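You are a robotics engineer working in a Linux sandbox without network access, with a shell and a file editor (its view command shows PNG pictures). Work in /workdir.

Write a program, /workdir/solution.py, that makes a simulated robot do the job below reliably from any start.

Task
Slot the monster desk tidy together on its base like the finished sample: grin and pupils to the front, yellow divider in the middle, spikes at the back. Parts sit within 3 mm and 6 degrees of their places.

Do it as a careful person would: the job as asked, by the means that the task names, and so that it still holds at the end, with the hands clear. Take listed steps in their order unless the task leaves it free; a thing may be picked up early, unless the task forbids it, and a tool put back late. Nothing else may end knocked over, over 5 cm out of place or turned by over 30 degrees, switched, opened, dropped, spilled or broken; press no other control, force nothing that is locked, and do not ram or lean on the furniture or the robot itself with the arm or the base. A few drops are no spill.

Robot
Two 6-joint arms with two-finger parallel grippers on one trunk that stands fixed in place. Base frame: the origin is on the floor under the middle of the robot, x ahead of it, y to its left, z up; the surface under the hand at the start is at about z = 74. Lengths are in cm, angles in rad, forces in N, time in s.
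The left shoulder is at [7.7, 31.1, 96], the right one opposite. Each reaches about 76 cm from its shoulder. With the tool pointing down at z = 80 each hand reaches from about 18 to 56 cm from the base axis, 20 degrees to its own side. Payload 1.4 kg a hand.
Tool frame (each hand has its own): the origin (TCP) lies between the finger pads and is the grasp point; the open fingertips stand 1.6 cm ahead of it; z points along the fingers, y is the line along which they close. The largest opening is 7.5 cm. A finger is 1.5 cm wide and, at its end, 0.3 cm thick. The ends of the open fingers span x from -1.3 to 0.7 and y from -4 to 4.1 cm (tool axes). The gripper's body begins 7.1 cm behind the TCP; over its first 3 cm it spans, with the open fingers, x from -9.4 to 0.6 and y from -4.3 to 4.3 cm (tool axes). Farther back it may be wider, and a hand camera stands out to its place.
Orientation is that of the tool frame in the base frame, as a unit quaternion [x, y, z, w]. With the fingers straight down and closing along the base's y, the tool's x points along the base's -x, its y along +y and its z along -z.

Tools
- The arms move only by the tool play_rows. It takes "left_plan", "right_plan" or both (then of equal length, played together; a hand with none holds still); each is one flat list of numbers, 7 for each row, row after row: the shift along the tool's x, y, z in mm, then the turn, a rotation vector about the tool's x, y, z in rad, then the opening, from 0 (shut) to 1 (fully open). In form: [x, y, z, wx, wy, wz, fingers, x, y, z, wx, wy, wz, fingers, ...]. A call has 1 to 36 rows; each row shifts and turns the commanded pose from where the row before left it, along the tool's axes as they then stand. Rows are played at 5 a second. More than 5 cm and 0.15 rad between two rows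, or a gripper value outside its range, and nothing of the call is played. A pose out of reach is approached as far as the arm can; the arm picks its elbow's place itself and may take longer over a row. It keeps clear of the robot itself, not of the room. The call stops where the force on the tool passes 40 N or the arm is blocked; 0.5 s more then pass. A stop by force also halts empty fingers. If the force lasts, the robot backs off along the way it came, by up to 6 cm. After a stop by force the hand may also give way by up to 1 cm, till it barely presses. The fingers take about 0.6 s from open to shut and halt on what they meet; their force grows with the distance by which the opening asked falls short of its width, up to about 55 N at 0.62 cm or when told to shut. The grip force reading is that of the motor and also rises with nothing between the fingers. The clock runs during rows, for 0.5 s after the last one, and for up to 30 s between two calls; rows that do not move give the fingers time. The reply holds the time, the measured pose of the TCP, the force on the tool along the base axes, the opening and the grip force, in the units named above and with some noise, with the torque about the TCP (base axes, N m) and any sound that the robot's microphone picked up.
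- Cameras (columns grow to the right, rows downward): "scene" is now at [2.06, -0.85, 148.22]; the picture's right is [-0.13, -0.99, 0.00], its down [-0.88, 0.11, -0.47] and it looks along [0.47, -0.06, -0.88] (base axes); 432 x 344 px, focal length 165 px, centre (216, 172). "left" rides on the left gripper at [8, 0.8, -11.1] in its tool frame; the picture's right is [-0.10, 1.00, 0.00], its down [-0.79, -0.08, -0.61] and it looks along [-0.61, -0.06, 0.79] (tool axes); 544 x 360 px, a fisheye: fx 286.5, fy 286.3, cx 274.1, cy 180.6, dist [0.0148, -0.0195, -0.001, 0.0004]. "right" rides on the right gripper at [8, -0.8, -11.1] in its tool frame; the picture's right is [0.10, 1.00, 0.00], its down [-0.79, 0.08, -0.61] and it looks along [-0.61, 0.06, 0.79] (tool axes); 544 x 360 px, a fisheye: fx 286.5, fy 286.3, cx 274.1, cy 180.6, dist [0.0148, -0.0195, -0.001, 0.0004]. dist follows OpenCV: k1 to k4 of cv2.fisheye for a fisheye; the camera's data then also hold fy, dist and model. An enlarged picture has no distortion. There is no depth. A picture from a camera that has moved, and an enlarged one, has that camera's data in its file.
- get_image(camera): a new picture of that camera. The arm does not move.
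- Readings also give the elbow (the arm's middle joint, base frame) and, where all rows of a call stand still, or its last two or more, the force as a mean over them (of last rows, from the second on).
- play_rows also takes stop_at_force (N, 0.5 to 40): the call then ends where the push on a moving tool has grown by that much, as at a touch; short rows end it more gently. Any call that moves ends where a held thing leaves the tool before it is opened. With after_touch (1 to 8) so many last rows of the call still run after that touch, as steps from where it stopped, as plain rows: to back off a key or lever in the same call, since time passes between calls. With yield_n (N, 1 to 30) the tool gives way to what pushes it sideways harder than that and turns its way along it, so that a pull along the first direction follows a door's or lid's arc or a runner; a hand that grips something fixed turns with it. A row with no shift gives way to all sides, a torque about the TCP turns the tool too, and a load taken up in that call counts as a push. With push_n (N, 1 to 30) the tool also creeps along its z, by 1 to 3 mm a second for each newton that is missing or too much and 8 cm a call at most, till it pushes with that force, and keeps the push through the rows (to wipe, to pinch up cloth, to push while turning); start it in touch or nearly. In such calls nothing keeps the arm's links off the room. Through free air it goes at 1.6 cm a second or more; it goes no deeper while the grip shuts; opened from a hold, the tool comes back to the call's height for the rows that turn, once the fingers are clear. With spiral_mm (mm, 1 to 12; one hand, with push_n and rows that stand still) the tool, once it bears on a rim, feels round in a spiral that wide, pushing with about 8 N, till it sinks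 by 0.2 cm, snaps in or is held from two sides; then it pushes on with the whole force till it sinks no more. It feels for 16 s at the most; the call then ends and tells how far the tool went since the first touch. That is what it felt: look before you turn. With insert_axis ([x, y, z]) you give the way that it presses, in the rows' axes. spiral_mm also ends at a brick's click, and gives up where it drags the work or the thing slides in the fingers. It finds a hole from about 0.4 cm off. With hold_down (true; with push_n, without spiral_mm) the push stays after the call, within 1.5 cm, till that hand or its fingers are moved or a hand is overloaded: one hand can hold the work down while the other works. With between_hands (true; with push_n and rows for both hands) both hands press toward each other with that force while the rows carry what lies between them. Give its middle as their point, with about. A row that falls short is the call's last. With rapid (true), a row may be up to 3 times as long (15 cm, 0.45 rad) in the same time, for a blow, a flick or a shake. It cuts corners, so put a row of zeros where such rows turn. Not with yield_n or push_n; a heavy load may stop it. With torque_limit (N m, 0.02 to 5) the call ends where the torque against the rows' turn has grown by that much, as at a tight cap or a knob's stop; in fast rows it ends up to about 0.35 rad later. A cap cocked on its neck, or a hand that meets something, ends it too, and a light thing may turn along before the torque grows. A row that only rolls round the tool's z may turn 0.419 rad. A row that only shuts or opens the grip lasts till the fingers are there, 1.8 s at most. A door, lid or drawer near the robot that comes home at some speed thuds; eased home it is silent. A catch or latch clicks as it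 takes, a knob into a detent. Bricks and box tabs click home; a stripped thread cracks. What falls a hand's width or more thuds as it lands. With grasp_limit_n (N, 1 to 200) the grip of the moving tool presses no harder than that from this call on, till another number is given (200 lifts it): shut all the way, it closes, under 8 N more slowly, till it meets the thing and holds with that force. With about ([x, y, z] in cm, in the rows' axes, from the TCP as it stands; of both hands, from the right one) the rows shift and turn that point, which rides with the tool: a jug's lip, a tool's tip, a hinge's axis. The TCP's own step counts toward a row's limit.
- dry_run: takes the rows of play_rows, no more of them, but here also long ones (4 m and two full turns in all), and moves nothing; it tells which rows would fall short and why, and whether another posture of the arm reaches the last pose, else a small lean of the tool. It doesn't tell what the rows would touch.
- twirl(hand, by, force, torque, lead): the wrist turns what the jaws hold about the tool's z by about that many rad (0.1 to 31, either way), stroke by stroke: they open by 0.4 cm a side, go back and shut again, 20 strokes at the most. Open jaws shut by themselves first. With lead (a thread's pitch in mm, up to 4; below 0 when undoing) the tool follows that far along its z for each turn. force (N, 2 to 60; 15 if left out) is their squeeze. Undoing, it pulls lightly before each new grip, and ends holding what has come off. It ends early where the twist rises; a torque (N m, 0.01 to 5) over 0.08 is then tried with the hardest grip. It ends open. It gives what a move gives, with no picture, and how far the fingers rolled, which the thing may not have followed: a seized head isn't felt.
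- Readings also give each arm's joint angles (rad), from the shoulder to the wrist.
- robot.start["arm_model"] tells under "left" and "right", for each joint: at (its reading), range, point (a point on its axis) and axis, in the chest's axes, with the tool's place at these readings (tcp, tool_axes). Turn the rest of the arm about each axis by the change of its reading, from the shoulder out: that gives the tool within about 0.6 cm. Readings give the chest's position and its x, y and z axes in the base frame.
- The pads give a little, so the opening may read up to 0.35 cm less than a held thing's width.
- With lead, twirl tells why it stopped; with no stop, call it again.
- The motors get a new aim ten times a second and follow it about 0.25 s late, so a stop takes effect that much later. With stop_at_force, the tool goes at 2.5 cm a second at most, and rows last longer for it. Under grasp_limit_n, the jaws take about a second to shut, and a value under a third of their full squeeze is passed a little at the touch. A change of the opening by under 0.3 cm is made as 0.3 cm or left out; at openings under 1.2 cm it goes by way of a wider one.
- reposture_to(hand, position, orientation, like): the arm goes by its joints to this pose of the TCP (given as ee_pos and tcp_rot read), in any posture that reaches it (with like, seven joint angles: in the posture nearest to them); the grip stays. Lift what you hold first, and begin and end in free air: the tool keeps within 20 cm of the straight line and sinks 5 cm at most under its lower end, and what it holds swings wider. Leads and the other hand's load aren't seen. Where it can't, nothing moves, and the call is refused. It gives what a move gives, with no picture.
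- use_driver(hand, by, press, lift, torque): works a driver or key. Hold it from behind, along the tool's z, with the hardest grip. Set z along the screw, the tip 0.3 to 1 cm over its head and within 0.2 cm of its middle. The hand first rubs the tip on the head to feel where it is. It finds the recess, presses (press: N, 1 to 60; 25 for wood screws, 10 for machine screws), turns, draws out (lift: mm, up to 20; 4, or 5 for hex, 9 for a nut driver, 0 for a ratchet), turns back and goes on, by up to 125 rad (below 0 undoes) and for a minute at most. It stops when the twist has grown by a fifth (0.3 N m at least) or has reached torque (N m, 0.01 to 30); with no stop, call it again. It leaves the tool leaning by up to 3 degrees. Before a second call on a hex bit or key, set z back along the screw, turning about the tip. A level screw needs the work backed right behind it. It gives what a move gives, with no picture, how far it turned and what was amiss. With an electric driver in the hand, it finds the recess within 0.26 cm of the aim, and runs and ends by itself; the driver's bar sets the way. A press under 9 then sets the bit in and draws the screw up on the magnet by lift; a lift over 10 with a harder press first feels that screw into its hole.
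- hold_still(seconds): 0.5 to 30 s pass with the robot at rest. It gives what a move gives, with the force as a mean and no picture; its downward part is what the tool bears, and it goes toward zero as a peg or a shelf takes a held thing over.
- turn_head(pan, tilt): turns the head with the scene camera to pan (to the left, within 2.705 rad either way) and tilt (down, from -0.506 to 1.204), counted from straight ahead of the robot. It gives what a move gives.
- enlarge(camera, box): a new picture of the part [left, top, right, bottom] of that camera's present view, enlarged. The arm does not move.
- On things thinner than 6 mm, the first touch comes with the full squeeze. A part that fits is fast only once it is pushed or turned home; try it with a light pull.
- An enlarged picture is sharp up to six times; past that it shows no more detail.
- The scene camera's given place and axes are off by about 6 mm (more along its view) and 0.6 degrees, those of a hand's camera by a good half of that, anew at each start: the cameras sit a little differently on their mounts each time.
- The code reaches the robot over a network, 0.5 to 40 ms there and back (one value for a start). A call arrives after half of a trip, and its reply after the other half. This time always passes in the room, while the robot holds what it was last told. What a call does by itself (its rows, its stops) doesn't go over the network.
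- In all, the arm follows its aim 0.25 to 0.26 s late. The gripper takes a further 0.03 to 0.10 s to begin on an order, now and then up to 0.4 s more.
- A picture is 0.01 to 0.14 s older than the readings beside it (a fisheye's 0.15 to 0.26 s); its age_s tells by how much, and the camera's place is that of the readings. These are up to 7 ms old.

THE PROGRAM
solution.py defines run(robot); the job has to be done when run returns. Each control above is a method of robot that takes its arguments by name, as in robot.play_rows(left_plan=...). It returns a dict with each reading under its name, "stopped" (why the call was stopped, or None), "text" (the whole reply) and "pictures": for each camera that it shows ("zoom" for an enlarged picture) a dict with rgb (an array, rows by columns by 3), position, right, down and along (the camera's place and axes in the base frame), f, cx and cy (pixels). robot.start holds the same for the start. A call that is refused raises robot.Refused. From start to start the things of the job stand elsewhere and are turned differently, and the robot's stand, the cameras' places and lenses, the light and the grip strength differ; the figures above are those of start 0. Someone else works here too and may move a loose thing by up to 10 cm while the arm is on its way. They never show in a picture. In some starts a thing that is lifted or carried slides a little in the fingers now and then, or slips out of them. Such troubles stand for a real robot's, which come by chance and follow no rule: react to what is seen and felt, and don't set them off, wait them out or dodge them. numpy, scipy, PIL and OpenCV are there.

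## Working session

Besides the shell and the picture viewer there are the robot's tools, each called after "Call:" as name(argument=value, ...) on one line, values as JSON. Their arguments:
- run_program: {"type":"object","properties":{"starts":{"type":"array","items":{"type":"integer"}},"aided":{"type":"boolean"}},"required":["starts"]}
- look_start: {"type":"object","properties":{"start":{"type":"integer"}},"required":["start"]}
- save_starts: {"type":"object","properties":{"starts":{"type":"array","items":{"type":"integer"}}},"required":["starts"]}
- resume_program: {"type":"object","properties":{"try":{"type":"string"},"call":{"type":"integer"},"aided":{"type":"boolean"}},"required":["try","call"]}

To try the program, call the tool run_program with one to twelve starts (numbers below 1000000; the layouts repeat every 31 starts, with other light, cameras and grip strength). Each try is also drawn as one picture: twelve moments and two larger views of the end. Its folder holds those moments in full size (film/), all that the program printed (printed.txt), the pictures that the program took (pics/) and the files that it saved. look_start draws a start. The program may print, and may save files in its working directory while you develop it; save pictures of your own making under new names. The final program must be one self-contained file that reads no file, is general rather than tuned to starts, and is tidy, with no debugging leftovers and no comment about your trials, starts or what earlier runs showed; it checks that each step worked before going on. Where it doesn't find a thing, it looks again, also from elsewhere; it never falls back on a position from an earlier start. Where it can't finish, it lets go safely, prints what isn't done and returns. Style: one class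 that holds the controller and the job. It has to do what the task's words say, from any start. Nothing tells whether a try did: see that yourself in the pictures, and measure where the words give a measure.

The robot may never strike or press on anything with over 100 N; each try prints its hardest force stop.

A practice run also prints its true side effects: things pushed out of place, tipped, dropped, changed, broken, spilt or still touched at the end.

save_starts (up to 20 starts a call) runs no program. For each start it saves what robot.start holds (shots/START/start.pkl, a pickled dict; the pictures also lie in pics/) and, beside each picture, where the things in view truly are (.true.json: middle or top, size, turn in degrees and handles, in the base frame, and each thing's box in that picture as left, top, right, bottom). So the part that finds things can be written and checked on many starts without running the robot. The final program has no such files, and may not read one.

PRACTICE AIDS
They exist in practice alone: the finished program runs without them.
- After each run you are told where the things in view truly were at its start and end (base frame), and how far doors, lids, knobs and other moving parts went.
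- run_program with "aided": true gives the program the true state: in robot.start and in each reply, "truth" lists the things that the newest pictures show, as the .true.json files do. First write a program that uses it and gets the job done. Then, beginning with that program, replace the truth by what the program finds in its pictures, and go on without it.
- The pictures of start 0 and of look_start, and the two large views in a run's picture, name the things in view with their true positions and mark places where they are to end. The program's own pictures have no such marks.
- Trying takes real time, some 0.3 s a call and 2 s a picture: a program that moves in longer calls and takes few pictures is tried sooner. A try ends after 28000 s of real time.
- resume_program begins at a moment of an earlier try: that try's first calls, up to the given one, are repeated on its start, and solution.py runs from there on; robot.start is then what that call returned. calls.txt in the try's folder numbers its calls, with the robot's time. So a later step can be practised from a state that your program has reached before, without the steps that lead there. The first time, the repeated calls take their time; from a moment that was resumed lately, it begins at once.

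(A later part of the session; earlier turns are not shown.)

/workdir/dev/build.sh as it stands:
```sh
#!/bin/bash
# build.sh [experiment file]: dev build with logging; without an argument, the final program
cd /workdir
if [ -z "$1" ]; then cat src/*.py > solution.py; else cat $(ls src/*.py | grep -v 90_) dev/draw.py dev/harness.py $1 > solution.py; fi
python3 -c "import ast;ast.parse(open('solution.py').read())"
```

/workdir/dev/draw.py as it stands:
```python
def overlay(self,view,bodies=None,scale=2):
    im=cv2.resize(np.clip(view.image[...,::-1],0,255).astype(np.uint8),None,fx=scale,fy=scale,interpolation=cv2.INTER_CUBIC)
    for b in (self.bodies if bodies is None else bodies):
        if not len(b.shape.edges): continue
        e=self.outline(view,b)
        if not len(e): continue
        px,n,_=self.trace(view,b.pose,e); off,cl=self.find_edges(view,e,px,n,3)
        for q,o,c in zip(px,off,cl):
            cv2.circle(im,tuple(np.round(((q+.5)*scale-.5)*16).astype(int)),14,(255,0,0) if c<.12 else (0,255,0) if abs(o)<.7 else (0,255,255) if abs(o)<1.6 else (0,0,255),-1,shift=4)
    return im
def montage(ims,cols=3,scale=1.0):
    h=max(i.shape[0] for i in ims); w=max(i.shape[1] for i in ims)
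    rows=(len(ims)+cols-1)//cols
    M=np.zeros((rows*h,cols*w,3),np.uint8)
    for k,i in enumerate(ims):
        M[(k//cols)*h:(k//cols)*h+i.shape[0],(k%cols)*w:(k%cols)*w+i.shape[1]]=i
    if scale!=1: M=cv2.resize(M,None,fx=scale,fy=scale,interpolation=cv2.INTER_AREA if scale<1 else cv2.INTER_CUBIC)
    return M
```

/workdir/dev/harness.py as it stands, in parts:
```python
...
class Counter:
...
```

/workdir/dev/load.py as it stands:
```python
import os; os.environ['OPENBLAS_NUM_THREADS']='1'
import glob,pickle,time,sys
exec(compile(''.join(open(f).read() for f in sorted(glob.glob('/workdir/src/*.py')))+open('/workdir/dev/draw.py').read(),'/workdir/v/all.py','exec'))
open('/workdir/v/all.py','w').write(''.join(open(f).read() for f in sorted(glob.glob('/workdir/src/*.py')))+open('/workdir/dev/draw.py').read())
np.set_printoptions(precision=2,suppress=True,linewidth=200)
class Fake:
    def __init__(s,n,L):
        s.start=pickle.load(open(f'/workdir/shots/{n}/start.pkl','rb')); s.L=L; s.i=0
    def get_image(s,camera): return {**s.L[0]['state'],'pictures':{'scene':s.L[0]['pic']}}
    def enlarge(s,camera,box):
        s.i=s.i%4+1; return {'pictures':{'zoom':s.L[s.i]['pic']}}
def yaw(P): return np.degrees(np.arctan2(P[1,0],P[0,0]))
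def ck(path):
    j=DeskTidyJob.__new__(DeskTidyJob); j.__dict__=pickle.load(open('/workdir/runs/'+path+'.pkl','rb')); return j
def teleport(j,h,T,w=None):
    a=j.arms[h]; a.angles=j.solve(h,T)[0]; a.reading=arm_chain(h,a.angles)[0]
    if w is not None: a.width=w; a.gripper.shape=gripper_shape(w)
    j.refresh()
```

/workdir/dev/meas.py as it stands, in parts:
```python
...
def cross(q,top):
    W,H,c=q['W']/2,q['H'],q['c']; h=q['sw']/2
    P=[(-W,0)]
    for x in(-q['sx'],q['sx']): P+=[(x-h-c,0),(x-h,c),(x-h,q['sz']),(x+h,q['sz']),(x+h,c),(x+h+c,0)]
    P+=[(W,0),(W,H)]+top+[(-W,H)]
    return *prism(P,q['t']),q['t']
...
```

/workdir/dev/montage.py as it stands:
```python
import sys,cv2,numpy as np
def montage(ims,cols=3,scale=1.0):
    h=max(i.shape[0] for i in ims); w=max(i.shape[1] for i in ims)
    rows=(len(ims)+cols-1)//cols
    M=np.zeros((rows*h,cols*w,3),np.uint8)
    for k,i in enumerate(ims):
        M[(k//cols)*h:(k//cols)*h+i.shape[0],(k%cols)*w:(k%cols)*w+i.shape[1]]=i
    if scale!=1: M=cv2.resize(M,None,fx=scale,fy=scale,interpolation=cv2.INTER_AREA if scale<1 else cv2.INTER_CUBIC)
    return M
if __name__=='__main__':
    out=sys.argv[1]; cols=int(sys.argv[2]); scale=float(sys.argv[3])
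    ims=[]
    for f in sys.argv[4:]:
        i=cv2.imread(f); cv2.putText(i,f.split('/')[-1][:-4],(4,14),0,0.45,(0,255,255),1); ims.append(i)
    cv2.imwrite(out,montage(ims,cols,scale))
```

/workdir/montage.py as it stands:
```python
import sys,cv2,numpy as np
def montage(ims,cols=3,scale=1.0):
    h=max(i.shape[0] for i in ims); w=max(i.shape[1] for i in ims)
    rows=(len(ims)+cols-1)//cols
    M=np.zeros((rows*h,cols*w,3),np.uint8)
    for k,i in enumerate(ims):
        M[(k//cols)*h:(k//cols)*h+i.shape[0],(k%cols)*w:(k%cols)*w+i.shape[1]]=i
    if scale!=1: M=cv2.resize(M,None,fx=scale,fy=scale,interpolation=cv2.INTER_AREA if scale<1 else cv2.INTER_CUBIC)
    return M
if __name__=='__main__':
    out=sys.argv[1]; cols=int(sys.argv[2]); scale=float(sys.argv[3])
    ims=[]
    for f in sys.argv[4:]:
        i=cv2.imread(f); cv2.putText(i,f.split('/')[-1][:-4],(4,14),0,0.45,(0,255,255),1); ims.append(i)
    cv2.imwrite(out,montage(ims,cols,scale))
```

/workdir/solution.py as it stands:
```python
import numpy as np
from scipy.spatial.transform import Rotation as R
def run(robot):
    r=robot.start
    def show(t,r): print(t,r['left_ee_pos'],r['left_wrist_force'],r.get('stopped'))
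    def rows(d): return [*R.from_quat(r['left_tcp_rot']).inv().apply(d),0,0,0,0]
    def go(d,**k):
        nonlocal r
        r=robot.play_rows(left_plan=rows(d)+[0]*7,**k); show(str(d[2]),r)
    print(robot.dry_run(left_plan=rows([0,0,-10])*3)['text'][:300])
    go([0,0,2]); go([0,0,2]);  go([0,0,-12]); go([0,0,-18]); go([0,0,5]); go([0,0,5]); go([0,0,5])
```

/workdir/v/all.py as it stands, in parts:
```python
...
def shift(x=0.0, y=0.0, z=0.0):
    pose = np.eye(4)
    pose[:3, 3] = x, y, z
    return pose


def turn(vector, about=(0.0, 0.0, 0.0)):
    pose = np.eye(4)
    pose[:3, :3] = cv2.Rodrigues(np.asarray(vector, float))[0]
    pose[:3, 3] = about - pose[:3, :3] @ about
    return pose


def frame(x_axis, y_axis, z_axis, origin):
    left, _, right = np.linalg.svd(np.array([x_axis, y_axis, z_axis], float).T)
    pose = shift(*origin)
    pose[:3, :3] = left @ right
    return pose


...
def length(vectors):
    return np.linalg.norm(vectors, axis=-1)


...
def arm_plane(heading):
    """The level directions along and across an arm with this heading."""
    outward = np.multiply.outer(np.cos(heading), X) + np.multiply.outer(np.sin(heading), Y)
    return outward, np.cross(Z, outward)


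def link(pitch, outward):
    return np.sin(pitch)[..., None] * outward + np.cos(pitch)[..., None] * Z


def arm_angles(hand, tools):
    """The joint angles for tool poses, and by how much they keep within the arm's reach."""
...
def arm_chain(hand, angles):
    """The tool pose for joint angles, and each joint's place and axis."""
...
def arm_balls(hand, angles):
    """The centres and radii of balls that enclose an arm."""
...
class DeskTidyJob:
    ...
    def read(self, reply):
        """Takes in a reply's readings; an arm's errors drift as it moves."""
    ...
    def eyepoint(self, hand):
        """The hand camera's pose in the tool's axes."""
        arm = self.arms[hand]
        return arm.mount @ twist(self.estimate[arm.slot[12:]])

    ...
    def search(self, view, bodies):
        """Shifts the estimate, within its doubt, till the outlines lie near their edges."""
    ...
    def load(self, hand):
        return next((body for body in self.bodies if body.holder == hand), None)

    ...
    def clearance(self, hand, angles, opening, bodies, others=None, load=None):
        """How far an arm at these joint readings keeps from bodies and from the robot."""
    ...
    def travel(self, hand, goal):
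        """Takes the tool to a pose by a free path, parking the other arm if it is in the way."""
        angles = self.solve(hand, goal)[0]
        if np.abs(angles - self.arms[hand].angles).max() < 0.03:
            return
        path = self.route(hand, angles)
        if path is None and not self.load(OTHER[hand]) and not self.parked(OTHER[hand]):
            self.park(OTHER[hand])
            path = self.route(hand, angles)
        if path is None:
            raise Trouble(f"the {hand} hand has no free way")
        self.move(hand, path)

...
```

```bash
cd /workdir; ls runs/018_start4/pics/20*.json | head; python3 - <<'E'
import json
print(open('/workdir/runs/018_start4/pics/'+sorted(__import__('os').listdir('/workdir/runs/018_start4/pics'))[0]).read()[:600])
E
python3 montage.py v/m.png 2 1 runs/018_start4/film/*11* runs/018_start3/film/*11* 2>&1 | tail -1; ls runs/018_start4/film
```

```text
runs/018_start4/pics/201_zoom.json
runs/018_start4/pics/203_zoom.json
runs/018_start4/pics/205_zoom.json
runs/018_start4/pics/207_zoom.json
runs/018_start4/pics/209_zoom.json
{"position": [12.53, 52.28, 107.82], "right": [0.0978, 0.9951, 0.0066], "down": [0.7855, -0.0813, 0.6135], "along": [0.6111, -0.0549, -0.7896], "f": 286.5, "cx": 274.1, "cy": 180.6, "fy": 286.3, "dist": [0.0148, -0.0195, -0.001, 0.0004], "model": "fisheye", "age_s": 0.183}
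00_0s.png
01_17s.png
02_43s.png
03_70s.png
04_90s.png
05_108s.png
06_135s.png
07_161s.png
08_191s.png
09_228s.png
10_268s.png
11_304s.png
```

View /workdir/runs/020_start4/film.png

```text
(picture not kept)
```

```bash
cd /workdir; cat > dev/x7.py <<'E'
def experiment(j):
    rng=np.random.default_rng(int(abs(j.readings['left_ee_pos'][0])*1000)); out=[]
    def rand(hand,holder):
        while True:
            B=np.array([rng.uniform(38,58),rng.uniform(-12,16),rng.uniform(80,92)])
            if holder: T=shift(*B)@turn(Z*rng.uniform(-np.pi,np.pi))@turn(Y*rng.uniform(-.9,.9))@TOOL_DOWN
            else:
                o,s=arm_plane(np.array(rng.uniform(0,2*np.pi))); si=link(np.array(np.pi/2+rng.uniform(.3,1.3)),o)
                T=frame(s,np.cross(si,s),si,B)@shift(z=-rng.uniform(20,32))@turn(Z*rng.uniform(0,2*np.pi))@turn(-X*.25)@inverse(j.eyepoint(hand))
            a,sl=arm_angles(hand,T)
            if sl>.2 and T[2,3]>79: return a
    while len(out)<420:
        h=list(HANDS)[rng.integers(2)]; A={h:rand(h,True),OTHER[h]:rand(OTHER[h],False)}
        c=j.clearance(h,A[h][None],2.0,[],[A[OTHER[h]]])[0]
        (b1,r),(b2,_)=arm_balls('left',A['left'][None]),arm_balls('right',A['right'][None])
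        d=(length(b1[0][:,None]-b2[0])-r-r[:,None]).min()
        if not 0<d<9: continue
        plans={}
        for k in HANDS:
            pose=j.arms[k].reading; rows=[]
            for s in np.linspace(0,1,9)[1:]:
                g=arm_chain(k,j.arms[k].angles*(1-s)+A[k]*s)[0]; st=gap(np.eye(4),inverse(pose)@g); pose=g; rows+=[*st[:3]*10,*st[3:],.3]
            plans[k+'_plan']=[float(v) for v in rows]
        try: t=j.robot.dry_run(**plans)
        except j.robot.Refused as e: t={'text':'REF'+str(e)}
        out.append((A,d,t)); pickle.dump(out,open('keep.pkl','wb'))
E
dev/build.sh dev/x7.py
```

```text
(no output)
```

Call:
run_program(starts=[0,1], aided=true)

```text
start 0: the program ran to its end; ended at 21 s after 420 calls; force stops 0; side effects: none; picture: runs/021_start0/film.png
truly, at the start (base frame, cm): side panel middle [39.5, 14.5, 79.2], turned -90.0 degrees; side panel middle [39.5, 29.0, 79.2], turned -90.0 degrees; spiked panel middle [52.0, 30.0, 80.9], turned -90.0 degrees; divider panel middle [55.5, 14.5, 78.9], turned -90.0 degrees; face panel middle [41.0, -20.5, 79.5], turned -90.0 degrees; wooden eye middle [31.0, -39.4, 76.4], turned -152.0 degrees; wooden eye middle [46.9, -17.8, 76.4], turned 0.0 degrees; finished desk tidy middle [53.3, -35.5, 81.6], turned -90.0 degrees; red jumper middle [48.3, -69.9, 76.7], its own corners (two of the hem, then the upper outer ends) [[49.2, -60.6, 74.5], [53.5, -81.1, 74.2], [47.2, -72.0, 74.1], [46.0, -70.7, 74.1]], the middle of its top edge [55.5, -72.4, 74.2], 15% lying open
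truly, at the end (base frame, cm): side panel middle [39.5, 14.5, 79.2], turned -90.0 degrees; side panel middle [39.5, 29.0, 79.2], turned -90.0 degrees; spiked panel middle [52.0, 30.0, 80.9], turned -90.0 degrees; divider panel middle [55.5, 14.5, 78.9], turned -90.0 degrees; face panel middle [41.0, -20.5, 79.5], turned -90.0 degrees; wooden eye middle [31.0, -39.4, 76.4], turned -152.0 degrees; wooden eye middle [46.9, -17.8, 76.4], turned 0.0 degrees; finished desk tidy middle [53.3, -35.5, 81.6], turned -90.0 degrees; red jumper middle [48.3, -69.9, 76.7], its own corners (two of the hem, then the upper outer ends) [[49.2, -60.6, 74.5], [53.5, -81.1, 74.2], [47.2, -72.0, 74.1], [46.0, -70.7, 74.1]], the middle of its top edge [55.5, -72.4, 74.2], 15% lying open

start 1: the program ran to its end; ended at 16 s after 420 calls; force stops 0; side effects: none; picture: runs/021_start1/film.png
truly, at the start (base frame, cm): side panel middle [39.5, 14.5, 79.2], turned -90.0 degrees; side panel middle [39.5, 29.0, 79.2], turned -90.0 degrees; spiked panel middle [52.0, 30.0, 80.9], turned -90.0 degrees; divider panel middle [55.5, 14.5, 78.9], turned -90.0 degrees; face panel middle [41.0, -20.5, 79.5], turned -90.0 degrees; wooden eye middle [35.6, -38.8, 76.4], turned -65.0 degrees; wooden eye middle [55.1, -19.3, 76.4], turned 51.0 degrees; desk tidy base middle [45.5, -3.0, 75.6], turned -90.0 degrees; desk tidy project board middle [44.5, -3.0, 75.4], turned -90.0 degrees; finished desk tidy middle [53.3, -35.5, 81.6], turned -90.0 degrees
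truly, at the end (base frame, cm): side panel middle [39.5, 14.5, 79.2], turned -90.0 degrees; side panel middle [39.5, 29.0, 79.2], turned -90.0 degrees; spiked panel middle [52.0, 30.0, 80.9], turned -90.0 degrees; divider panel middle [55.5, 14.5, 78.9], turned -90.0 degrees; face panel middle [41.0, -20.5, 79.5], turned -90.0 degrees; wooden eye middle [35.6, -38.8, 76.4], turned -65.0 degrees; wooden eye middle [55.1, -19.3, 76.4], turned 51.0 degrees; desk tidy base middle [45.5, -3.0, 75.6], turned -90.0 degrees; desk tidy project board middle [44.5, -3.0, 75.4], turned -90.0 degrees; finished desk tidy middle [53.3, -35.5, 81.6], turned -90.0 degrees
```

```bash
cd /workdir; cat > dev/t18.py <<'E'
exec(open('/workdir/dev/load.py').read())
import re,collections
D=sum([pickle.load(open(f'/workdir/runs/021_start{s}/keep.pkl','rb')) for s in (0,1)],[])
print(D[0][2].keys()); 
print(collections.Counter(re.sub(r'[-\d.]+','#',t['text'])[:150] for _,_,t in D).most_common(8))
hit=np.array(['other arm' in t['text'] for _,_,t in D]); d=np.array([x[1] for x in D])
for a in range(9): m=(d>=a)&(d<a+1); print(a,m.sum(),hit[m].sum())
for A,dd,t in sorted([x for x,h in zip(D,hit) if h],key=lambda x:-x[1])[:40]:
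    (b1,r),(b2,_)=arm_balls('left',A['left'][None]),arm_balls('right',A['right'][None]); M=length(b1[0][:,None]-b2[0])-r-r[:,None]
    print(round(dd,1),np.unravel_index(M.argmin(),M.shape),re.findall(r'row [\d, ]+\(row \d: [^;]*; short by [\d.]+',t['text'])[:1])
E
python3 dev/t18.py | sed 's/np.int64//g'
```

```text
dict_keys(['stopped', 'text', 'every row is in reach', 'truth', 'pictures'])
[('every row is in reach', 770), ('left hand would fall short: row # (row #: the arm would meet the other arm; short by # cm and # rad; another posture of the arm reaches the last pose)', 41), ('left hand would fall short: row #, # (row #: the arm would meet the other arm; short by # cm and # rad; another posture of the arm reaches the last po', 8), ('right hand would fall short: row # (row #: the arm would meet the other arm; short by # cm and # rad; another posture of the arm reaches the last pose', 6), ('right hand would fall short: row #, #, # (row #: the arm would meet the other arm; short by # cm and # rad; no clear posture reaches the last pose fro', 3), ('left hand would fall short: row # (row #: the arm would meet the other arm; short by # cm and # rad; no clear posture reaches the last pose from here;', 3), ("left hand would fall short: row # (row #: the arm would meet the robot's body; short by # cm and # rad; no clear posture reaches the last pose from he", 2), ('right hand would fall short: row # (row #: the arm would meet the other arm; short by # cm and # rad; no clear posture reaches the last pose from here', 2)]
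0 132 23
1 94 20
2 82 8
3 111 10
4 110 1
5 85 2
6 76 0
7 70 1
8 80 1
8.6 ((17), (17)) ['row 3, 4 (row 3: the arm would meet the other arm; short by 0.7']
7.3 ((15), (13)) ['row 4, 5, 6, 7 (row 4: the arm would meet the other arm; short by 0.5']
5.5 ((19), (13)) ['row 6 (row 6: the arm would meet the other arm; short by 2.1']
5.5 ((12), (17)) ['row 4, 5 (row 4: the arm would meet the other arm; short by 1.2']
4.4 ((3), (10)) ['row 8 (row 8: the arm would meet the other arm; short by 0.4']
3.9 ((10), (2)) ['row 8 (row 8: the arm would meet the other arm; short by 1.0']
3.8 ((15), (14)) ['row 6, 7, 8 (row 6: the arm would meet the other arm; short by 1.5']
3.6 ((16), (17)) ['row 5 (row 5: the arm would meet the other arm; short by 1.8']
3.6 ((19), (17)) ['row 5, 6, 8 (row 5: the arm would meet the other arm; short by 2.2']
3.5 ((13), (16)) ['row 3 (row 3: the arm would meet the other arm; short by 0.6']
3.3 ((2), (10)) ['row 8 (row 8: the arm would meet the other arm; short by 1.1']
3.2 ((9), (8)) ['row 7, 8 (row 7: the arm would meet the other arm; short by 0.8']
3.2 ((9), (1)) ['row 4 (row 4: the arm would meet the other arm; short by 3.3']
3.0 ((12), (19)) ['row 8 (row 8: the arm would meet the other arm; short by 7.0']
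3.0 ((14), (16)) ['row 8 (row 8: the arm would meet the other arm; short by 1.1']
3.0 ((16), (15)) ['row 5, 6 (row 5: the arm would meet the other arm; short by 1.1']
2.7 ((9), (2)) ['row 5 (row 5: the arm would meet the other arm; short by 2.3']
2.7 ((16), (19)) ['row 8 (row 8: the arm would meet the other arm; short by 1.1']
2.7 ((15), (9)) ['row 8 (row 8: the arm would meet the other arm; short by 2.6']
2.7 ((5), (10)) ['row 8 (row 8: the arm would meet the other arm; short by 4.4']
2.5 ((16), (16)) ['row 4 (row 4: the arm would meet the other arm; short by 3.9']
2.3 ((9), (4)) ['row 8 (row 8: the arm would meet the other arm; short by 3.3']
2.3 ((9), (7)) ['row 7 (row 7: the arm would meet the other arm; short by 5.8']
2.0 ((13), (16)) ['row 4 (row 4: the arm would meet the other arm; short by 1.8']
1.7 ((16), (14)) ['row 8 (row 8: the arm would meet the other arm; short by 3.6']
1.7 ((10), (16)) ['row 7, 8 (row 7: the arm would meet the other arm; short by 0.4']
1.7 ((5), (9)) ['row 4, 5, 8 (row 4: the arm would meet the other arm; short by 0.7']
1.7 ((19), (9)) ['row 8 (row 8: the arm would meet the other arm; short by 1.1']
1.6 ((14), (12)) ['row 7 (row 7: the arm would meet the other arm; short by 4.5']
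1.5 ((13), (16)) ['row 4 (row 4: the arm would meet the other arm; short by 2.0']
1.5 ((10), (15)) ['row 8 (row 8: the arm would meet the other arm; short by 1.6']
1.5 ((15), (6)) ['row 8 (row 8: the arm would meet the other arm; short by 0.8']
1.5 ((15), (13)) ['row 6, 7, 8 (row 6: the arm would meet the other arm; short by 1.7']
1.5 ((19), (9)) ['row 8 (row 8: the arm would meet the other arm; short by 2.8']
1.3 ((13), (6)) ['row 8 (row 8: the arm would meet the other arm; short by 0.6']
1.2 ((15), (14)) ['row 8 (row 8: the arm would meet the other arm; short by 1.6']
1.2 ((15), (15)) ['row 8 (row 8: the arm would meet the other arm; short by 0.4']
1.2 ((10), (12)) ['row 8 (row 8: the arm would meet the other arm; short by 1.5']
1.1 ((10), (10)) ['row 8 (row 8: the arm would meet the other arm; short by 8.3']
1.1 ((17), (10)) ['row 7, 8 (row 7: the arm would meet the other arm; short by 0.5']
```

```bash
cd /workdir; grep -E "ADVANCE|plan|off |LOWERED|TAKEN|Trouble" runs/018_start3/log.txt | sed -n '/ADVANCE divider/,$p' | head -48 | cut -c8-110; echo; grep -E "ADVANCE|off |LOWERED|Trouble" runs/018_start15/log.txt | head -64 | cut -c8-110
```

```text
#106 ADVANCE divider
#106 plan divider [60.8 21.  74.8] 3.39 left [ 0.77  0.   -0.64 -0.15  0.    7.22] w 0.6 lean 9 direct 
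#121 TAKEN left 0.49 52.4
#130   off [  0.3  -1.3 100.6  -0.2  -0.6  -0. ] F [-1.5, -0.4, -0.2] w 0.49
#133   off [-1.5  0.9 92.4  0.1 -0.2  0.3] F [3.1, -0.8, 0.1] w 0.49
#136   off [-1.3  0.8 86.5  0.  -0.2  0. ] F [-3.3, 1.1, -0.7] w 0.49
#139   off [ 0.9  1.8 84.5  0.3 -0.2 -0.3] F [0.2, 0.3, -0.2] w 0.49
#142   off [ 0.6 -0.6 82.3 -0.1  0.3 -0.2] F [0.8, -0.5, -0.5] w 0.49
#144   off [-0.  -1.8 76.9 -0.3  0.3  0.3] F [0.8, -0.6, -0.1] w 0.49
#146   off [ 0.8 -2.  62.3 -0.2  0.2  0.1] F [-1.1, 0.7, 0.0] w 0.49
#148   off [-0.  -2.  52.9 -0.6  0.3 -0.1] F [-1.2, 0.9, -0.2] w 0.49
#150   off [ 0.2 -1.7 41.8 -0.2 -0.1  0.1] F [0.2, -0.3, -0.1] w 0.49
#152   off [ 0.2 -1.8 41.8 -0.2 -0.1  0. ] F [-1.2, -0.7, -0.2] w 0.49
#154   off [ 0.4 -1.8 41.9 -0.1 -0.2 -0.1] F [-3.7, 0.0, 1.5] w 0.49
#156   off [ 0.8 -2.2 42.1 -0.3 -0.2  0. ] F [-3.8, 0.1, 1.6] w 0.49
#158   off [ 1.3 -1.9 42.  -0.2 -0.3 -0.1] F [-3.2, 0.7, 3.0] w 0.49
#158 LOWERED 42.0mm
#163   off [-0.4 -1.4 55.  -0.2  0.3 -0.1] F [-0.2, 0.6, -1.1] w 0.49
#165   off [-0.4 -1.9 50.  -0.1  0.1  0.1] F [-0.3, -0.3, 0.6] w 0.49
#167   off [-0.1 -2.  48.5 -0.   0.1  0. ] F [-1.7, -0.4, -1.0] w 0.49
#169   off [-1.1 -2.4 43.4 -0.3  0.1  0. ] F [-1.6, 0.9, 0.6] w 0.49
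#171   off [ 0.5 -1.9 43.   0.2 -0.3 -0.1] F [-0.9, -0.2, 0.1] w 0.49
#173   off [ 0.3 -1.5 42.1  0.3 -0.5 -0.1] F [-2.0, 0.8, 1.3] w 0.49
#173 LOWERED 42.1mm
#178   off [-0.3 -1.5 59.9  0.3 -0.1 -0. ] F [-5.5, 1.6, -1.1] w 0.49
#180   off [-0.2 -2.  55.9  0.2  0.  -0. ] F [-1.2, 0.8, -0.2] w 0.49
#182   off [-0.5 -2.4 46.8 -0.5  0.4  0.2] F [-1.6, 0.1, -0.4] w 0.49
#184   off [ 0.8 -1.9 43.3 -0.3  0.1  0.2] F [-1.7, -0.3, 0.1] w 0.49
#186   off [ 1.  -0.8 42.2  0.7 -0.4  0.2] F [-0.6, -0.2, 0.1] w 0.49
#188   off [ 1.1 -0.9 41.9  0.1 -0.4  0. ] F [-2.3, 1.3, 0.8] w 0.49
#188 LOWERED 41.9mm
#193   off [-1.9 -1.1 59.2 -0.   0.2  0.1] F [0.7, 0.1, 0.2] w 0.49
#195   off [-1.5 -2.4 56.1  0.2  0.1 -0. ] F [-1.6, 0.5, 0.3] w 0.49
#197   off [-1.  -1.8 46.6 -0.3  0.4  0.3] F [0.0, 0.3, -0.2] w 0.49
#199   off [ 0.2 -0.8 44.4  0.4 -0.1  0.2] F [-0.7, 0.0, 0.8] w 0.49
#201   off [ 0.2 -0.8 42.3 -0.1 -0.3  0.1] F [-1.8, -0.3, -0.1] w 0.49
#203   off [ 0.2 -1.2 42.3 -0.  -0.4  0. ] F [-1.4, 0.1, 1.4] w 0.49
#203 LOWERED 42.3mm
#208   off [ 1.3 -0.7 61.7  0.1 -0.1 -0. ] F [4.6, -1.1, 0.8] w 0.49
#210   off [ 0.9 -1.3 54.8 -0.  -0.  -0.1] F [-0.8, -0.4, -0.5] w 0.49
#212   off [ 0.4 -1.4 48.2 -0.2  0.1 -0.2] F [1.3, -0.3, 0.0] w 0.49
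#214   off [-0.1 -1.3 42.2 -0.  -0.2 -0.1] F [5.1, -1.0, 1.5] w 0.49
#216   off [-0.1 -1.  42.1  0.  -0.3  0. ] F [-2.4, 0.1, 0.6] w 0.49
#218   off [-0.3 -0.6 42.   0.3 -0.2  0.1] F [-2.9, 0.4, 2.9] w 0.49
#218 LOWERED 42.0mm
ckpoint(s); s.log('ADVANCE',seat); super().advance(seat)
se Trouble(f"the {body.kind} does not go in")
th>.Trouble: the divider does not go in

#25 ADVANCE right side
#45   off [-0.3 -0.7 28.8 -0.1 -0.2 -0.2] F [0.8, 1.4, -0.2] w 0.53
#48   off [-0.6 -0.5 19.7 -0.2 -0.1 -0.2] F [-0.6, 0.8, -0.5] w 0.53
#51   off [-0.4  1.  12.4  0.1  0.3  0.3] F [-0.4, -0.2, -0.9] w 0.53
#54   off [ 0.4  1.  10.9  0.1 -0.   0.1] F [-0.4, -1.2, -1.1] w 0.53
#56   off [ 0.8  1.1  6.   0.3 -0.4 -0. ] F [0.1, -0.6, 1.3] w 0.53
#58   off [-1.7  0.   5.4 -0.2  0.2 -0. ] F [-0.8, -0.7, 0.9] w 0.53
#60   off [-2.   0.2  5.1 -0.2  0.5 -0.4] F [-1.7, -0.7, 3.8] w 0.53
#62   off [-1.9 -0.5  5.2  0.   0.4 -0.3] F [-1.8, 0.4, 2.8] w 0.53
#64   off [-1.9  0.2  5.  -0.   0.5 -0.1] F [-1.0, -0.2, 2.8] w 0.53
#64 LOWERED 5.0mm
#69   off [-2.6 -1.6 25.8 -0.2  0.4  0.3] F [-2.6, -0.4, -0.3] w 0.53
#72   off [-1.  -1.  17.5 -0.2  0.3 -0. ] F [0.7, 0.2, -0.4] w 0.53
#75   off [ 0.6 -0.4 12.8 -0.1 -0.  -0. ] F [-0.3, -0.6, 0.7] w 0.53
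#78   off [ 0.3 -0.5  9.2 -0.1  0.  -0. ] F [-0.5, 0.8, 0.6] w 0.53
#80   off [ 0.8  0.6  4.3 -0.  -0.2 -0.1] F [-0.3, -0.3, -0.9] w 0.53
#82   off [-0.5  0.1  0.3  0.1  0.1 -0.2] F [-0.6, -0.4, 1.8] w 0.53
#84   off [-0.6  0.3  0.1 -0.1  0.1  0. ] F [-3.6, 0.0, 3.4] w 0.53
#86   off [-0.6 -0.1  0.2 -0.1  0.1 -0. ] F [-2.0, -0.9, 4.7] w 0.53
#86 LOWERED 0.2mm
#91 ADVANCE left side
#108   off [ 1.3  1.2 24.3  0.1 -0.7  0.5] F [-1.4, 0.3, 0.0] w 0.53
#111   off [-0.1 -0.9 18.6  0.3  0.3  0.1] F [0.5, -0.2, 0.1] w 0.53
#114   off [-1.4  1.2  6.6  0.3  0.4  0.4] F [1.3, -1.0, -0.7] w 0.53
#116   off [-0.1  0.7  5.8  0.1  0.3 -0. ] F [0.3, 0.1, -0.3] w 0.53
#118   off [ 1.7  1.4  2.9 -0.1 -0.3 -0. ] F [0.9, -1.2, 1.5] w 0.53
#120   off [ 1.7  1.2  2.8 -0.1 -0.5  0. ] F [-2.0, 1.9, 3.1] w 0.53
#122   off [ 1.7  1.4  3.  -0.2 -0.4  0.1] F [-1.1, 1.4, 3.1] w 0.53
#122 LOWERED 3.0mm
#128   off [ 1.9 -2.2 19.1 -0.3 -0.2  0.2] F [1.5, -0.6, -0.6] w 0.53
#131   off [-1.6 -0.2 10.9  0.   0.2  0.1] F [2.2, -0.8, 0.2] w 0.53
#134   off [-1.7 -0.1 10.1 -0.   0.2 -0.1] F [0.1, -0.3, -0.7] w 0.53
#137   off [-0.4 -1.1 12.  -0.  -0.1 -0.3] F [-0.9, 0.0, 0.2] w 0.53
#140   off [ 0.2 -1.  11.5 -0.1 -0.2 -0.3] F [0.1, 0.5, -0.4] w 0.53
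#143   off [ 0.7 -1.5 11.8 -0.3 -0.2 -0.1] F [-0.6, 0.8, -0.5] w 0.53
#146   off [ 0.6 -1.4 12.3 -0.2 -0.1 -0. ] F [-1.7, 0.5, -0.6] w 0.53
#149   off [ 1.3 -1.4 11.2 -0.3 -0.2  0. ] F [0.7, -0.5, 0.0] w 0.53
#151   off [ 0.3  1.2  6.4  0.1  0.1 -0. ] F [-0.1, -0.3, -0.4] w 0.53
#153   off [0.8 1.1 4.  0.  0.  0.2] F [-1.0, 0.5, -0.6] w 0.53
#155   off [ 1.4  0.9  3.3 -0.1 -0.1  0.2] F [-1.1, 0.5, 2.5] w 0.53
#157   off [ 2.1  0.7  3.3 -0.1 -0.6  0.2] F [-2.2, 0.5, 3.6] w 0.53
#159   off [ 2.   1.   2.8  0.1 -0.8  0.2] F [-3.0, 0.3, 3.8] w 0.53
#159 LOWERED 2.8mm
#165   off [-0.  -3.2 13.7 -0.3 -0.3 -0.2] F [0.4, -0.5, 0.7] w 0.53
#168   off [ 0.4 -0.7 12.2 -0.4  0.  -0. ] F [-1.0, 0.9, -1.3] w 0.53
#171   off [ 1.5 -1.1 12.8 -0.4 -0.2  0. ] F [0.1, -0.2, -0.7] w 0.53
#174   off [ 0.2  0.4 11.2 -0.1  0.1 -0.1] F [-0.7, 0.0, -1.4] w 0.53
#177   off [0.3 0.7 8.  0.  0.1 0.1] F [1.2, -0.7, 0.6] w 0.53
#179   off [ 0.9  0.5  5.6  0.  -0.   0. ] F [1.1, -0.2, 0.3] w 0.53
#181   off [ 1.   0.8  3.  -0.2 -0.1  0.2] F [0.3, 0.1, 0.6] w 0.53
#183   off [ 0.3  1.  -0.9  0.2 -0.2  0.1] F [1.5, -1.5, 0.6] w 0.53
#185   off [ 0.5  1.2 -1.2  0.2 -0.1  0.2] F [-2.1, 2.4, 2.5] w 0.53
#187   off [ 1.   0.6 -1.1  0.1 -0.1 -0.1] F [-0.8, 0.4, 2.9] w 0.53
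#187 LOWERED -1.1mm
#192 ADVANCE divider
ckpoint(s); s.log('ADVANCE',seat); super().advance(seat)
se Trouble(f"no {kind} can be brought to its place")
th>.Trouble: no divider can be brought to its place
```

```bash
cd /workdir; grep -E "look" runs/018_start3/log.txt | awk '$2=="#142"||$2=="#150"||$2=="#158"||$2=="#173"||$2=="#218"' | cut -c1-170; cat > dev/tr.py <<'E'
import sys,ast,re
def truth(run):
    for l in open(f'/workdir/runs/{run}/truth.txt'):
        t,r=l.split(' ',1); yield float(t),ast.literal_eval(r)
if __name__=='__main__':
    run,t0,t1=sys.argv[1],float(sys.argv[2]),float(sys.argv[3]); pat=sys.argv[4] if len(sys.argv)>4 else 'panel|base|eye'; last={}
    for t,T in truth(run):
        if t>t1: break
        out=[]
        for o in T:
            if not re.search(pat,o['name']): continue
            v=(tuple(o.get('middle',o.get('top'))),o.get('turn_deg',o.get('turn')),o.get('tilt_deg'))
            if v not in last.setdefault(o['name'],[])[-2:]:
                last[o['name']].append(v); out.append(f"{o['name'].replace(' panel','').replace('desk tidy ','')} {v[0]} {v[1]}")
        if out and t>=t0: print(t,' | '.join(out))
E
head -c 600 runs/018_start3/truth.txt; grep -E "#(130|158|218) " runs/018_start3/log.txt | cut -c1-20
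```

```text
 235.5 #142     look 55 left cam 0.6mm 0.08d sam:840/0.72 sid:220/0.98 div*:134/0.90 fac:53/0.98 bas:108/0.96 eye:57/0.98 d[ 0.1 -0.1  0.   0.  -0.  -0.1] 
 241.0 #150     look 59 right cam 0.1mm 0.01d sid:65/1.00 sid:65/0.97 div*:221/0.84 bas:232/0.61 d[-0.1 -0.  -0.9  0.  -0.  -0. ] 
 245.8 #158     look 63 right cam 0.1mm 0.01d sid:65/1.00 sid:64/0.97 div*:221/0.83 bas:239/0.62 d[ 0.3 -0.1  0.1 -0.   0.1 -0. ] 
 256.2 #173     look 71 right cam 0.1mm 0.03d sid:65/1.00 sid:65/1.00 div*:219/0.76 bas:218/0.74 d[-0.2 -0.1 -0.1  0.  -0.1 -0. ] 
 289.5 #218     look 95 right cam 0.1mm 0.01d sid:65/0.98 sid:66/0.97 div*:218/0.79 bas:240/0.76 d[-0.1  0.1  0.2  0.  -0.1 -0. ] 
0.0 [{'name': 'side panel', 'centre': [44.5, 19.5, 79.2], 'size': [11.2, 0.6, 8.7], 'yaw': -90.0, 'tilt': 0, 'foot_top_z': [74.9, 83.6]}, {'name': 'side panel', 'centre': [44.5, 34.0, 79.2], 'size': [11.2, 0.6, 8.7], 'yaw': -90.0, 'tilt': 0, 'foot_top_z': [74.9, 83.6]}, {'name': 'spiked panel', 'centre': [57.0, 35.0, 80.9], 'size': [13.2, 0.6, 12.0], 'yaw': -90.0, 'tilt': 0, 'foot_top_z': [74.9, 86.9]}, {'name': 'divider panel', 'centre': [60.5, 19.5, 78.9], 'size': [13.2, 0.6, 8.0], 'yaw': -90.0, 'tilt': 0, 'foot_top_z': [74.9, 82.9]}, {'name': 'face panel', 'centre': [46.0, -15.5, 79.5], 'si 229.7 #130     look
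 229.7 #130   off [ 
 245.8 #158     look
 245.8 #158   off [ 
 245.8 #158 LOWERED 
 289.5 #218     look
 289.5 #218   off [-
 289.5 #218 LOWERED 
```

```bash
cd /workdir; cat > dev/tr.py <<'E'
import sys,ast,re
def truth(run):
    for l in open(f'/workdir/runs/{run}/truth.txt'):
        t,r=l.split(' ',1); yield float(t),ast.literal_eval(r)
if __name__=='__main__':
    run,t0,t1=sys.argv[1],float(sys.argv[2]),float(sys.argv[3]); pat=sys.argv[4] if len(sys.argv)>4 else 'panel|base|eye'; last={}
    for t,T in truth(run):
        if t>t1: break
        if t<t0: continue
        out=[]
        for o in T:
            if not re.search(pat,o['name']): continue
            v=(tuple(o['centre']),o.get('yaw'),o.get('tilt'))
            if v not in last.setdefault(o['name'],[])[-2:]:
                last[o['name']].append(v); out.append(f"{o['name'].replace(' panel','').replace('desk tidy ','')} {v[0]} y{v[1]} t{v[2]}")
        if out: print(t,' | '.join(out))
E
python3 dev/tr.py 018_start3 229 258 'side|divider|base' | cut -c1-220; python3 montage.py v/m.png 2 1 runs/018_start3/o059.jpg runs/018_start3/o063.jpg
```

```text
229.7 side (50.6, -3.0, 79.9) y0.0 t0 | side (50.6, 7.7, 79.9) y0.0 t9 | divider (50.6, 2.6, 90.2) y-90.0 t1 | base (50.6, 2.0, 75.6) y-90.0 t0
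231.0 divider (50.8, 2.7, 89.2) y-90.0 t0
232.5 divider (50.8, 2.7, 88.7) y-90.0 t0
234.1 divider (50.8, 2.5, 88.5) y-90.0 t0
235.5 divider (50.6, 2.5, 88.3) y-90.0 t0
237.0 side (50.6, 7.7, 79.9) y0.0 t10 | divider (50.6, 2.5, 87.8) y-90.0 t0
237.0 side (50.6, -3.0, 79.9) y0.0 t0
238.5 divider (50.6, 2.5, 86.3) y-90.0 t0
239.9 divider (50.6, 2.5, 85.3) y-90.0 t1
241.0 divider (50.6, 2.5, 84.3) y-90.0 t0
242.1 divider (50.7, 2.5, 84.3) y-90.0 t0
243.3 side (50.6, 7.7, 79.9) y0.0 t9 | divider (50.7, 2.5, 84.2) y-90.0 t0
244.4 side (50.7, -3.1, 80.0) y0.0 t1 | side (50.7, 7.6, 79.9) y0.0 t9 | divider (50.7, 2.5, 84.3) y-90.0 t1
245.8 side (50.8, -3.1, 80.0) y0.0 t1 | side (50.8, 7.6, 79.9) y0.0 t9 | divider (50.8, 2.4, 84.2) y-90.0 t1 | base (50.7, 2.0, 75.6) y-90.0 t0
248.1 side (50.8, -3.1, 80.0) y0.0 t0 | side (50.8, 7.6, 80.0) y0.0 t9 | divider (50.9, 2.4, 85.8) y-91.0 t1
248.1 divider (50.9, 2.4, 85.9) y-91.0 t1
250.2 side (50.8, -3.0, 80.0) y0.0 t0 | side (50.8, 7.7, 80.0) y0.0 t10 | divider (50.9, 2.6, 85.6) y-90.0 t0
251.3 side (50.8, -3.1, 80.0) y0.0 t0 | side (50.8, 7.7, 79.9) y0.0 t10 | divider (50.8, 2.5, 85.0) y-90.0 t0
252.3 side (50.8, 7.6, 79.9) y0.0 t10 | divider (50.9, 2.5, 84.9) y-90.0 t0 | base (50.8, 2.0, 75.6) y-90.0 t0
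252.3 side (50.8, -3.1, 80.0) y0.0 t0
253.7 side (50.9, -3.1, 80.0) y0.0 t1 | side (50.9, 7.7, 80.0) y0.0 t10 | divider (50.9, 2.6, 84.4) y-90.0 t1
254.8 side (51.2, -3.2, 80.0) y0.0 t1 | side (51.3, 7.6, 79.9) y0.0 t9 | divider (51.3, 2.4, 84.3) y-90.0 t0 | base (51.2, 1.9, 75.6) y-90.0 t0
256.2 side (51.5, -3.2, 80.0) y0.0 t1 | side (51.6, 7.5, 79.9) y0.0 t9 | divider (51.6, 2.4, 84.2) y-90.0 t0 | base (51.5, 1.9, 75.6) y-90.0 t0
```

View /workdir/v/m.png

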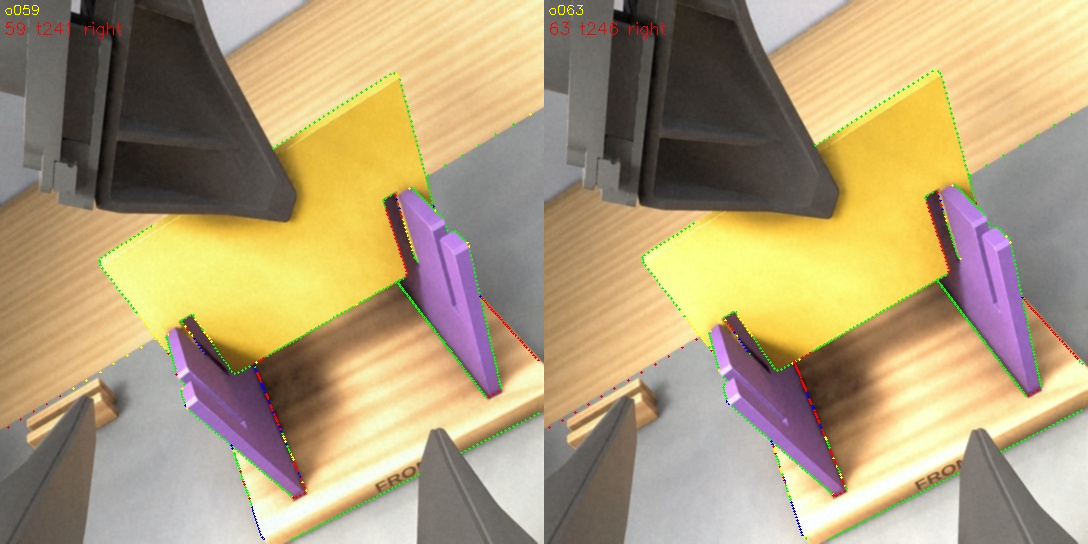

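```bash
cd /workdir; python3 dev/tr.py 018_start3 140 229 'side|base' | cut -c1-120 | tail -22;  grep -E "" runs/018_start3/log.txt | awk '$1>150 && $1<230' | cut -c1-190 | tail -24
```

```text
140.1 side (50.6, -3.0, 79.9) y0.0 t0 | side (44.5, 34.0, 79.2) y-90.0 t0 | base (50.5, 2.0, 75.6) y-90.0 t0
146.6 side (44.5, 33.9, 81.8) y-90.0 t0
146.6 side (50.6, -3.0, 79.9) y0.0 t0
154.8 side (50.3, 7.0, 84.5) y0.0 t0
157.1 side (50.5, 7.0, 82.9) y0.0 t0
157.1 side (50.6, -3.0, 79.9) y0.0 t0
158.5 side (50.4, 7.1, 81.9) y0.0 t1
159.7 side (50.4, 6.9, 81.2) y0.0 t0
159.7 side (50.6, -3.0, 79.9) y0.0 t0
160.8 side (50.4, 6.9, 80.9) y0.0 t0
162.1 side (50.5, 7.0, 80.6) y0.0 t0
162.1 side (50.6, -3.0, 79.9) y0.0 t0
163.2 side (50.6, 7.0, 80.4) y0.0 t0
164.4 side (50.6, 7.0, 80.3) y0.0 t0
164.4 side (50.6, -3.0, 79.9) y0.0 t0
165.6 side (50.5, 7.0, 80.3) y0.0 t1
167.2 side (50.6, 7.0, 79.9) y0.0 t1 | base (50.6, 2.0, 75.6) y-90.0 t0
167.2 side (50.6, -3.0, 79.9) y0.0 t0
168.9 side (50.6, 7.0, 79.9) y0.0 t0
170.0 side (50.6, 6.8, 80.0) y0.0 t3
172.1 side (50.6, -3.0, 79.9) y0.0 t0 | side (50.6, 7.7, 79.9) y0.0 t9
 160.8 #92   off [ 0.3  1.1  9.9 -0.   0.2  0.2] F [0.3, 0.2, -0.7] w 0.49
 162.1 #94     look 36 left cam 0.1mm 0.03d sam:272/0.86 sid:171/1.00 sid*:130/0.95 fac:61/0.98 bas:343/0.86 d[ 0.  -0.   0.1 -0.   0.1  0. ] 
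 162.1 #94   off [ 0.4 -0.1  7.3 -0.3 -0.2 -0.1] F [-0.4, 0.6, -0.8] w 0.49
 163.2 #96     look 37 left cam 0.2mm 0.04d sam:276/0.83 sid:171/1.00 sid*:74/0.92 fac:61/0.98 bas:341/0.89 d[-0.1  0.2 -0.1  0.   0.   0. ] 
 163.2 #96   off [-0.8  0.6  4.9 -0.1  0.2 -0.1] F [0.1, -0.9, 1.6] w 0.49
 164.4 #98     look 38 left cam 0.1mm 0.04d sam:272/0.85 sid:171/1.00 sid*:74/0.95 fac:59/1.00 bas:341/0.87 d[-0.1  0.2  0.   0.   0.  -0. ] 
 164.4 #98   off [-0.6  0.9  4.3  0.   0.2  0. ] F [-1.1, -0.6, 3.3] w 0.49
 165.6 #100     look 39 left cam 0.0mm 0.03d sam:261/0.84 sid:171/1.00 sid*:73/0.92 fac:56/1.00 bas:339/0.88 d[-0.1  0.  -0.  -0.   0.   0. ] 
 165.6 #100   off [0.1 1.  3.4 0.1 0.1 0. ] F [-1.6, -1.3, 5.8] w 0.49
 167.2 #102     look 40 left cam 0.2mm 0.02d sam:265/0.89 sid:172/1.00 sid*:72/0.96 fac:56/1.00 bas:336/0.87 d[ 0.1  0.2 -0.1  0.  -0.  -0. ] 
 167.2 #102   off [-0.8  1.   0.3  0.6  0.2  0.1] F [-0.3, -0.6, 6.8] w 0.49
 167.2 #102 LOWERED 0.3mm
 172.1 #106     look 41 left cam 1.2mm 0.22d sid:52/1.00 sid*:162/0.34 div:66/0.88 bas:268/0.66 d[ 0.  0. -0.  0.  0.  0.] 
 172.1 #106 SEATS right side:1.6mm/0.4d left side:0.9mm/0.6d
 172.1 #106 ADVANCE divider
 172.1 #106 plan divider [60.8 21.  74.8] 3.39 left [ 0.77  0.   -0.64 -0.15  0.    7.22] w 0.6 lean 9 direct cpu 0.4
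 185.4 #112     look 42 left cam 2.4mm 0.33d sam:458/0.63 sid:108/0.84 sid:136/0.95 spi:15/1.00 div*:150/0.98 fac:16/0.31 bas:200/0.62 d[ 0.3  0.   0.  -0.1 -0.1 -0.1] 
 188.6 #115     look 43 left cam 2.6mm 0.28d sam:424/0.58 sid:25/1.00 sid:68/0.94 spi:8/0.00 div*:130/0.98 bas:216/0.53 d[-0.2 -0.1  0.1 -0.  -0.  -0. ] 
 199.4 #121 TAKEN left 0.49 52.4
 199.4 #122     look 44 left cam 1.6mm 0.15d sam:87/0.79 sid:97/0.99 sid:87/0.94 div*:135/0.93 fac:31/0.23 bas:178/0.92 d[ 0.6  0.9  2.4  0.2 -1.1  0.1] 
 227.5 #127     look 45 right cam 3.2mm 0.68d sid:84/0.99 sid:131/0.96 spi:20/1.00 div*:221/1.00 bas:216/0.78 d[ 5.  -2.6 -0.1 -0.5 -2.   0.1] 
 227.5 #128     look 46 left cam 3.3mm 0.83d sam:877/0.70 sid:199/0.97 div*:134/0.90 fac:61/0.82 bas:9/1.00 eye:65/0.95 d[-0.3  0.6 -0.2  0.7  0.  -0.4] 
 229.7 #130     look 47 right cam 0.5mm 0.11d sid:83/0.95 sid:124/0.98 spi:7/1.00 div*:232/0.99 bas:230/0.77 d[-0.9 -0.4  0.3 -0.1 -0.2  0.1] 
 229.7 #130   off [  0.3  -1.3 100.6  -0.2  -0.6  -0. ] F [-1.5, -0.4, -0.2] w 0.49
```

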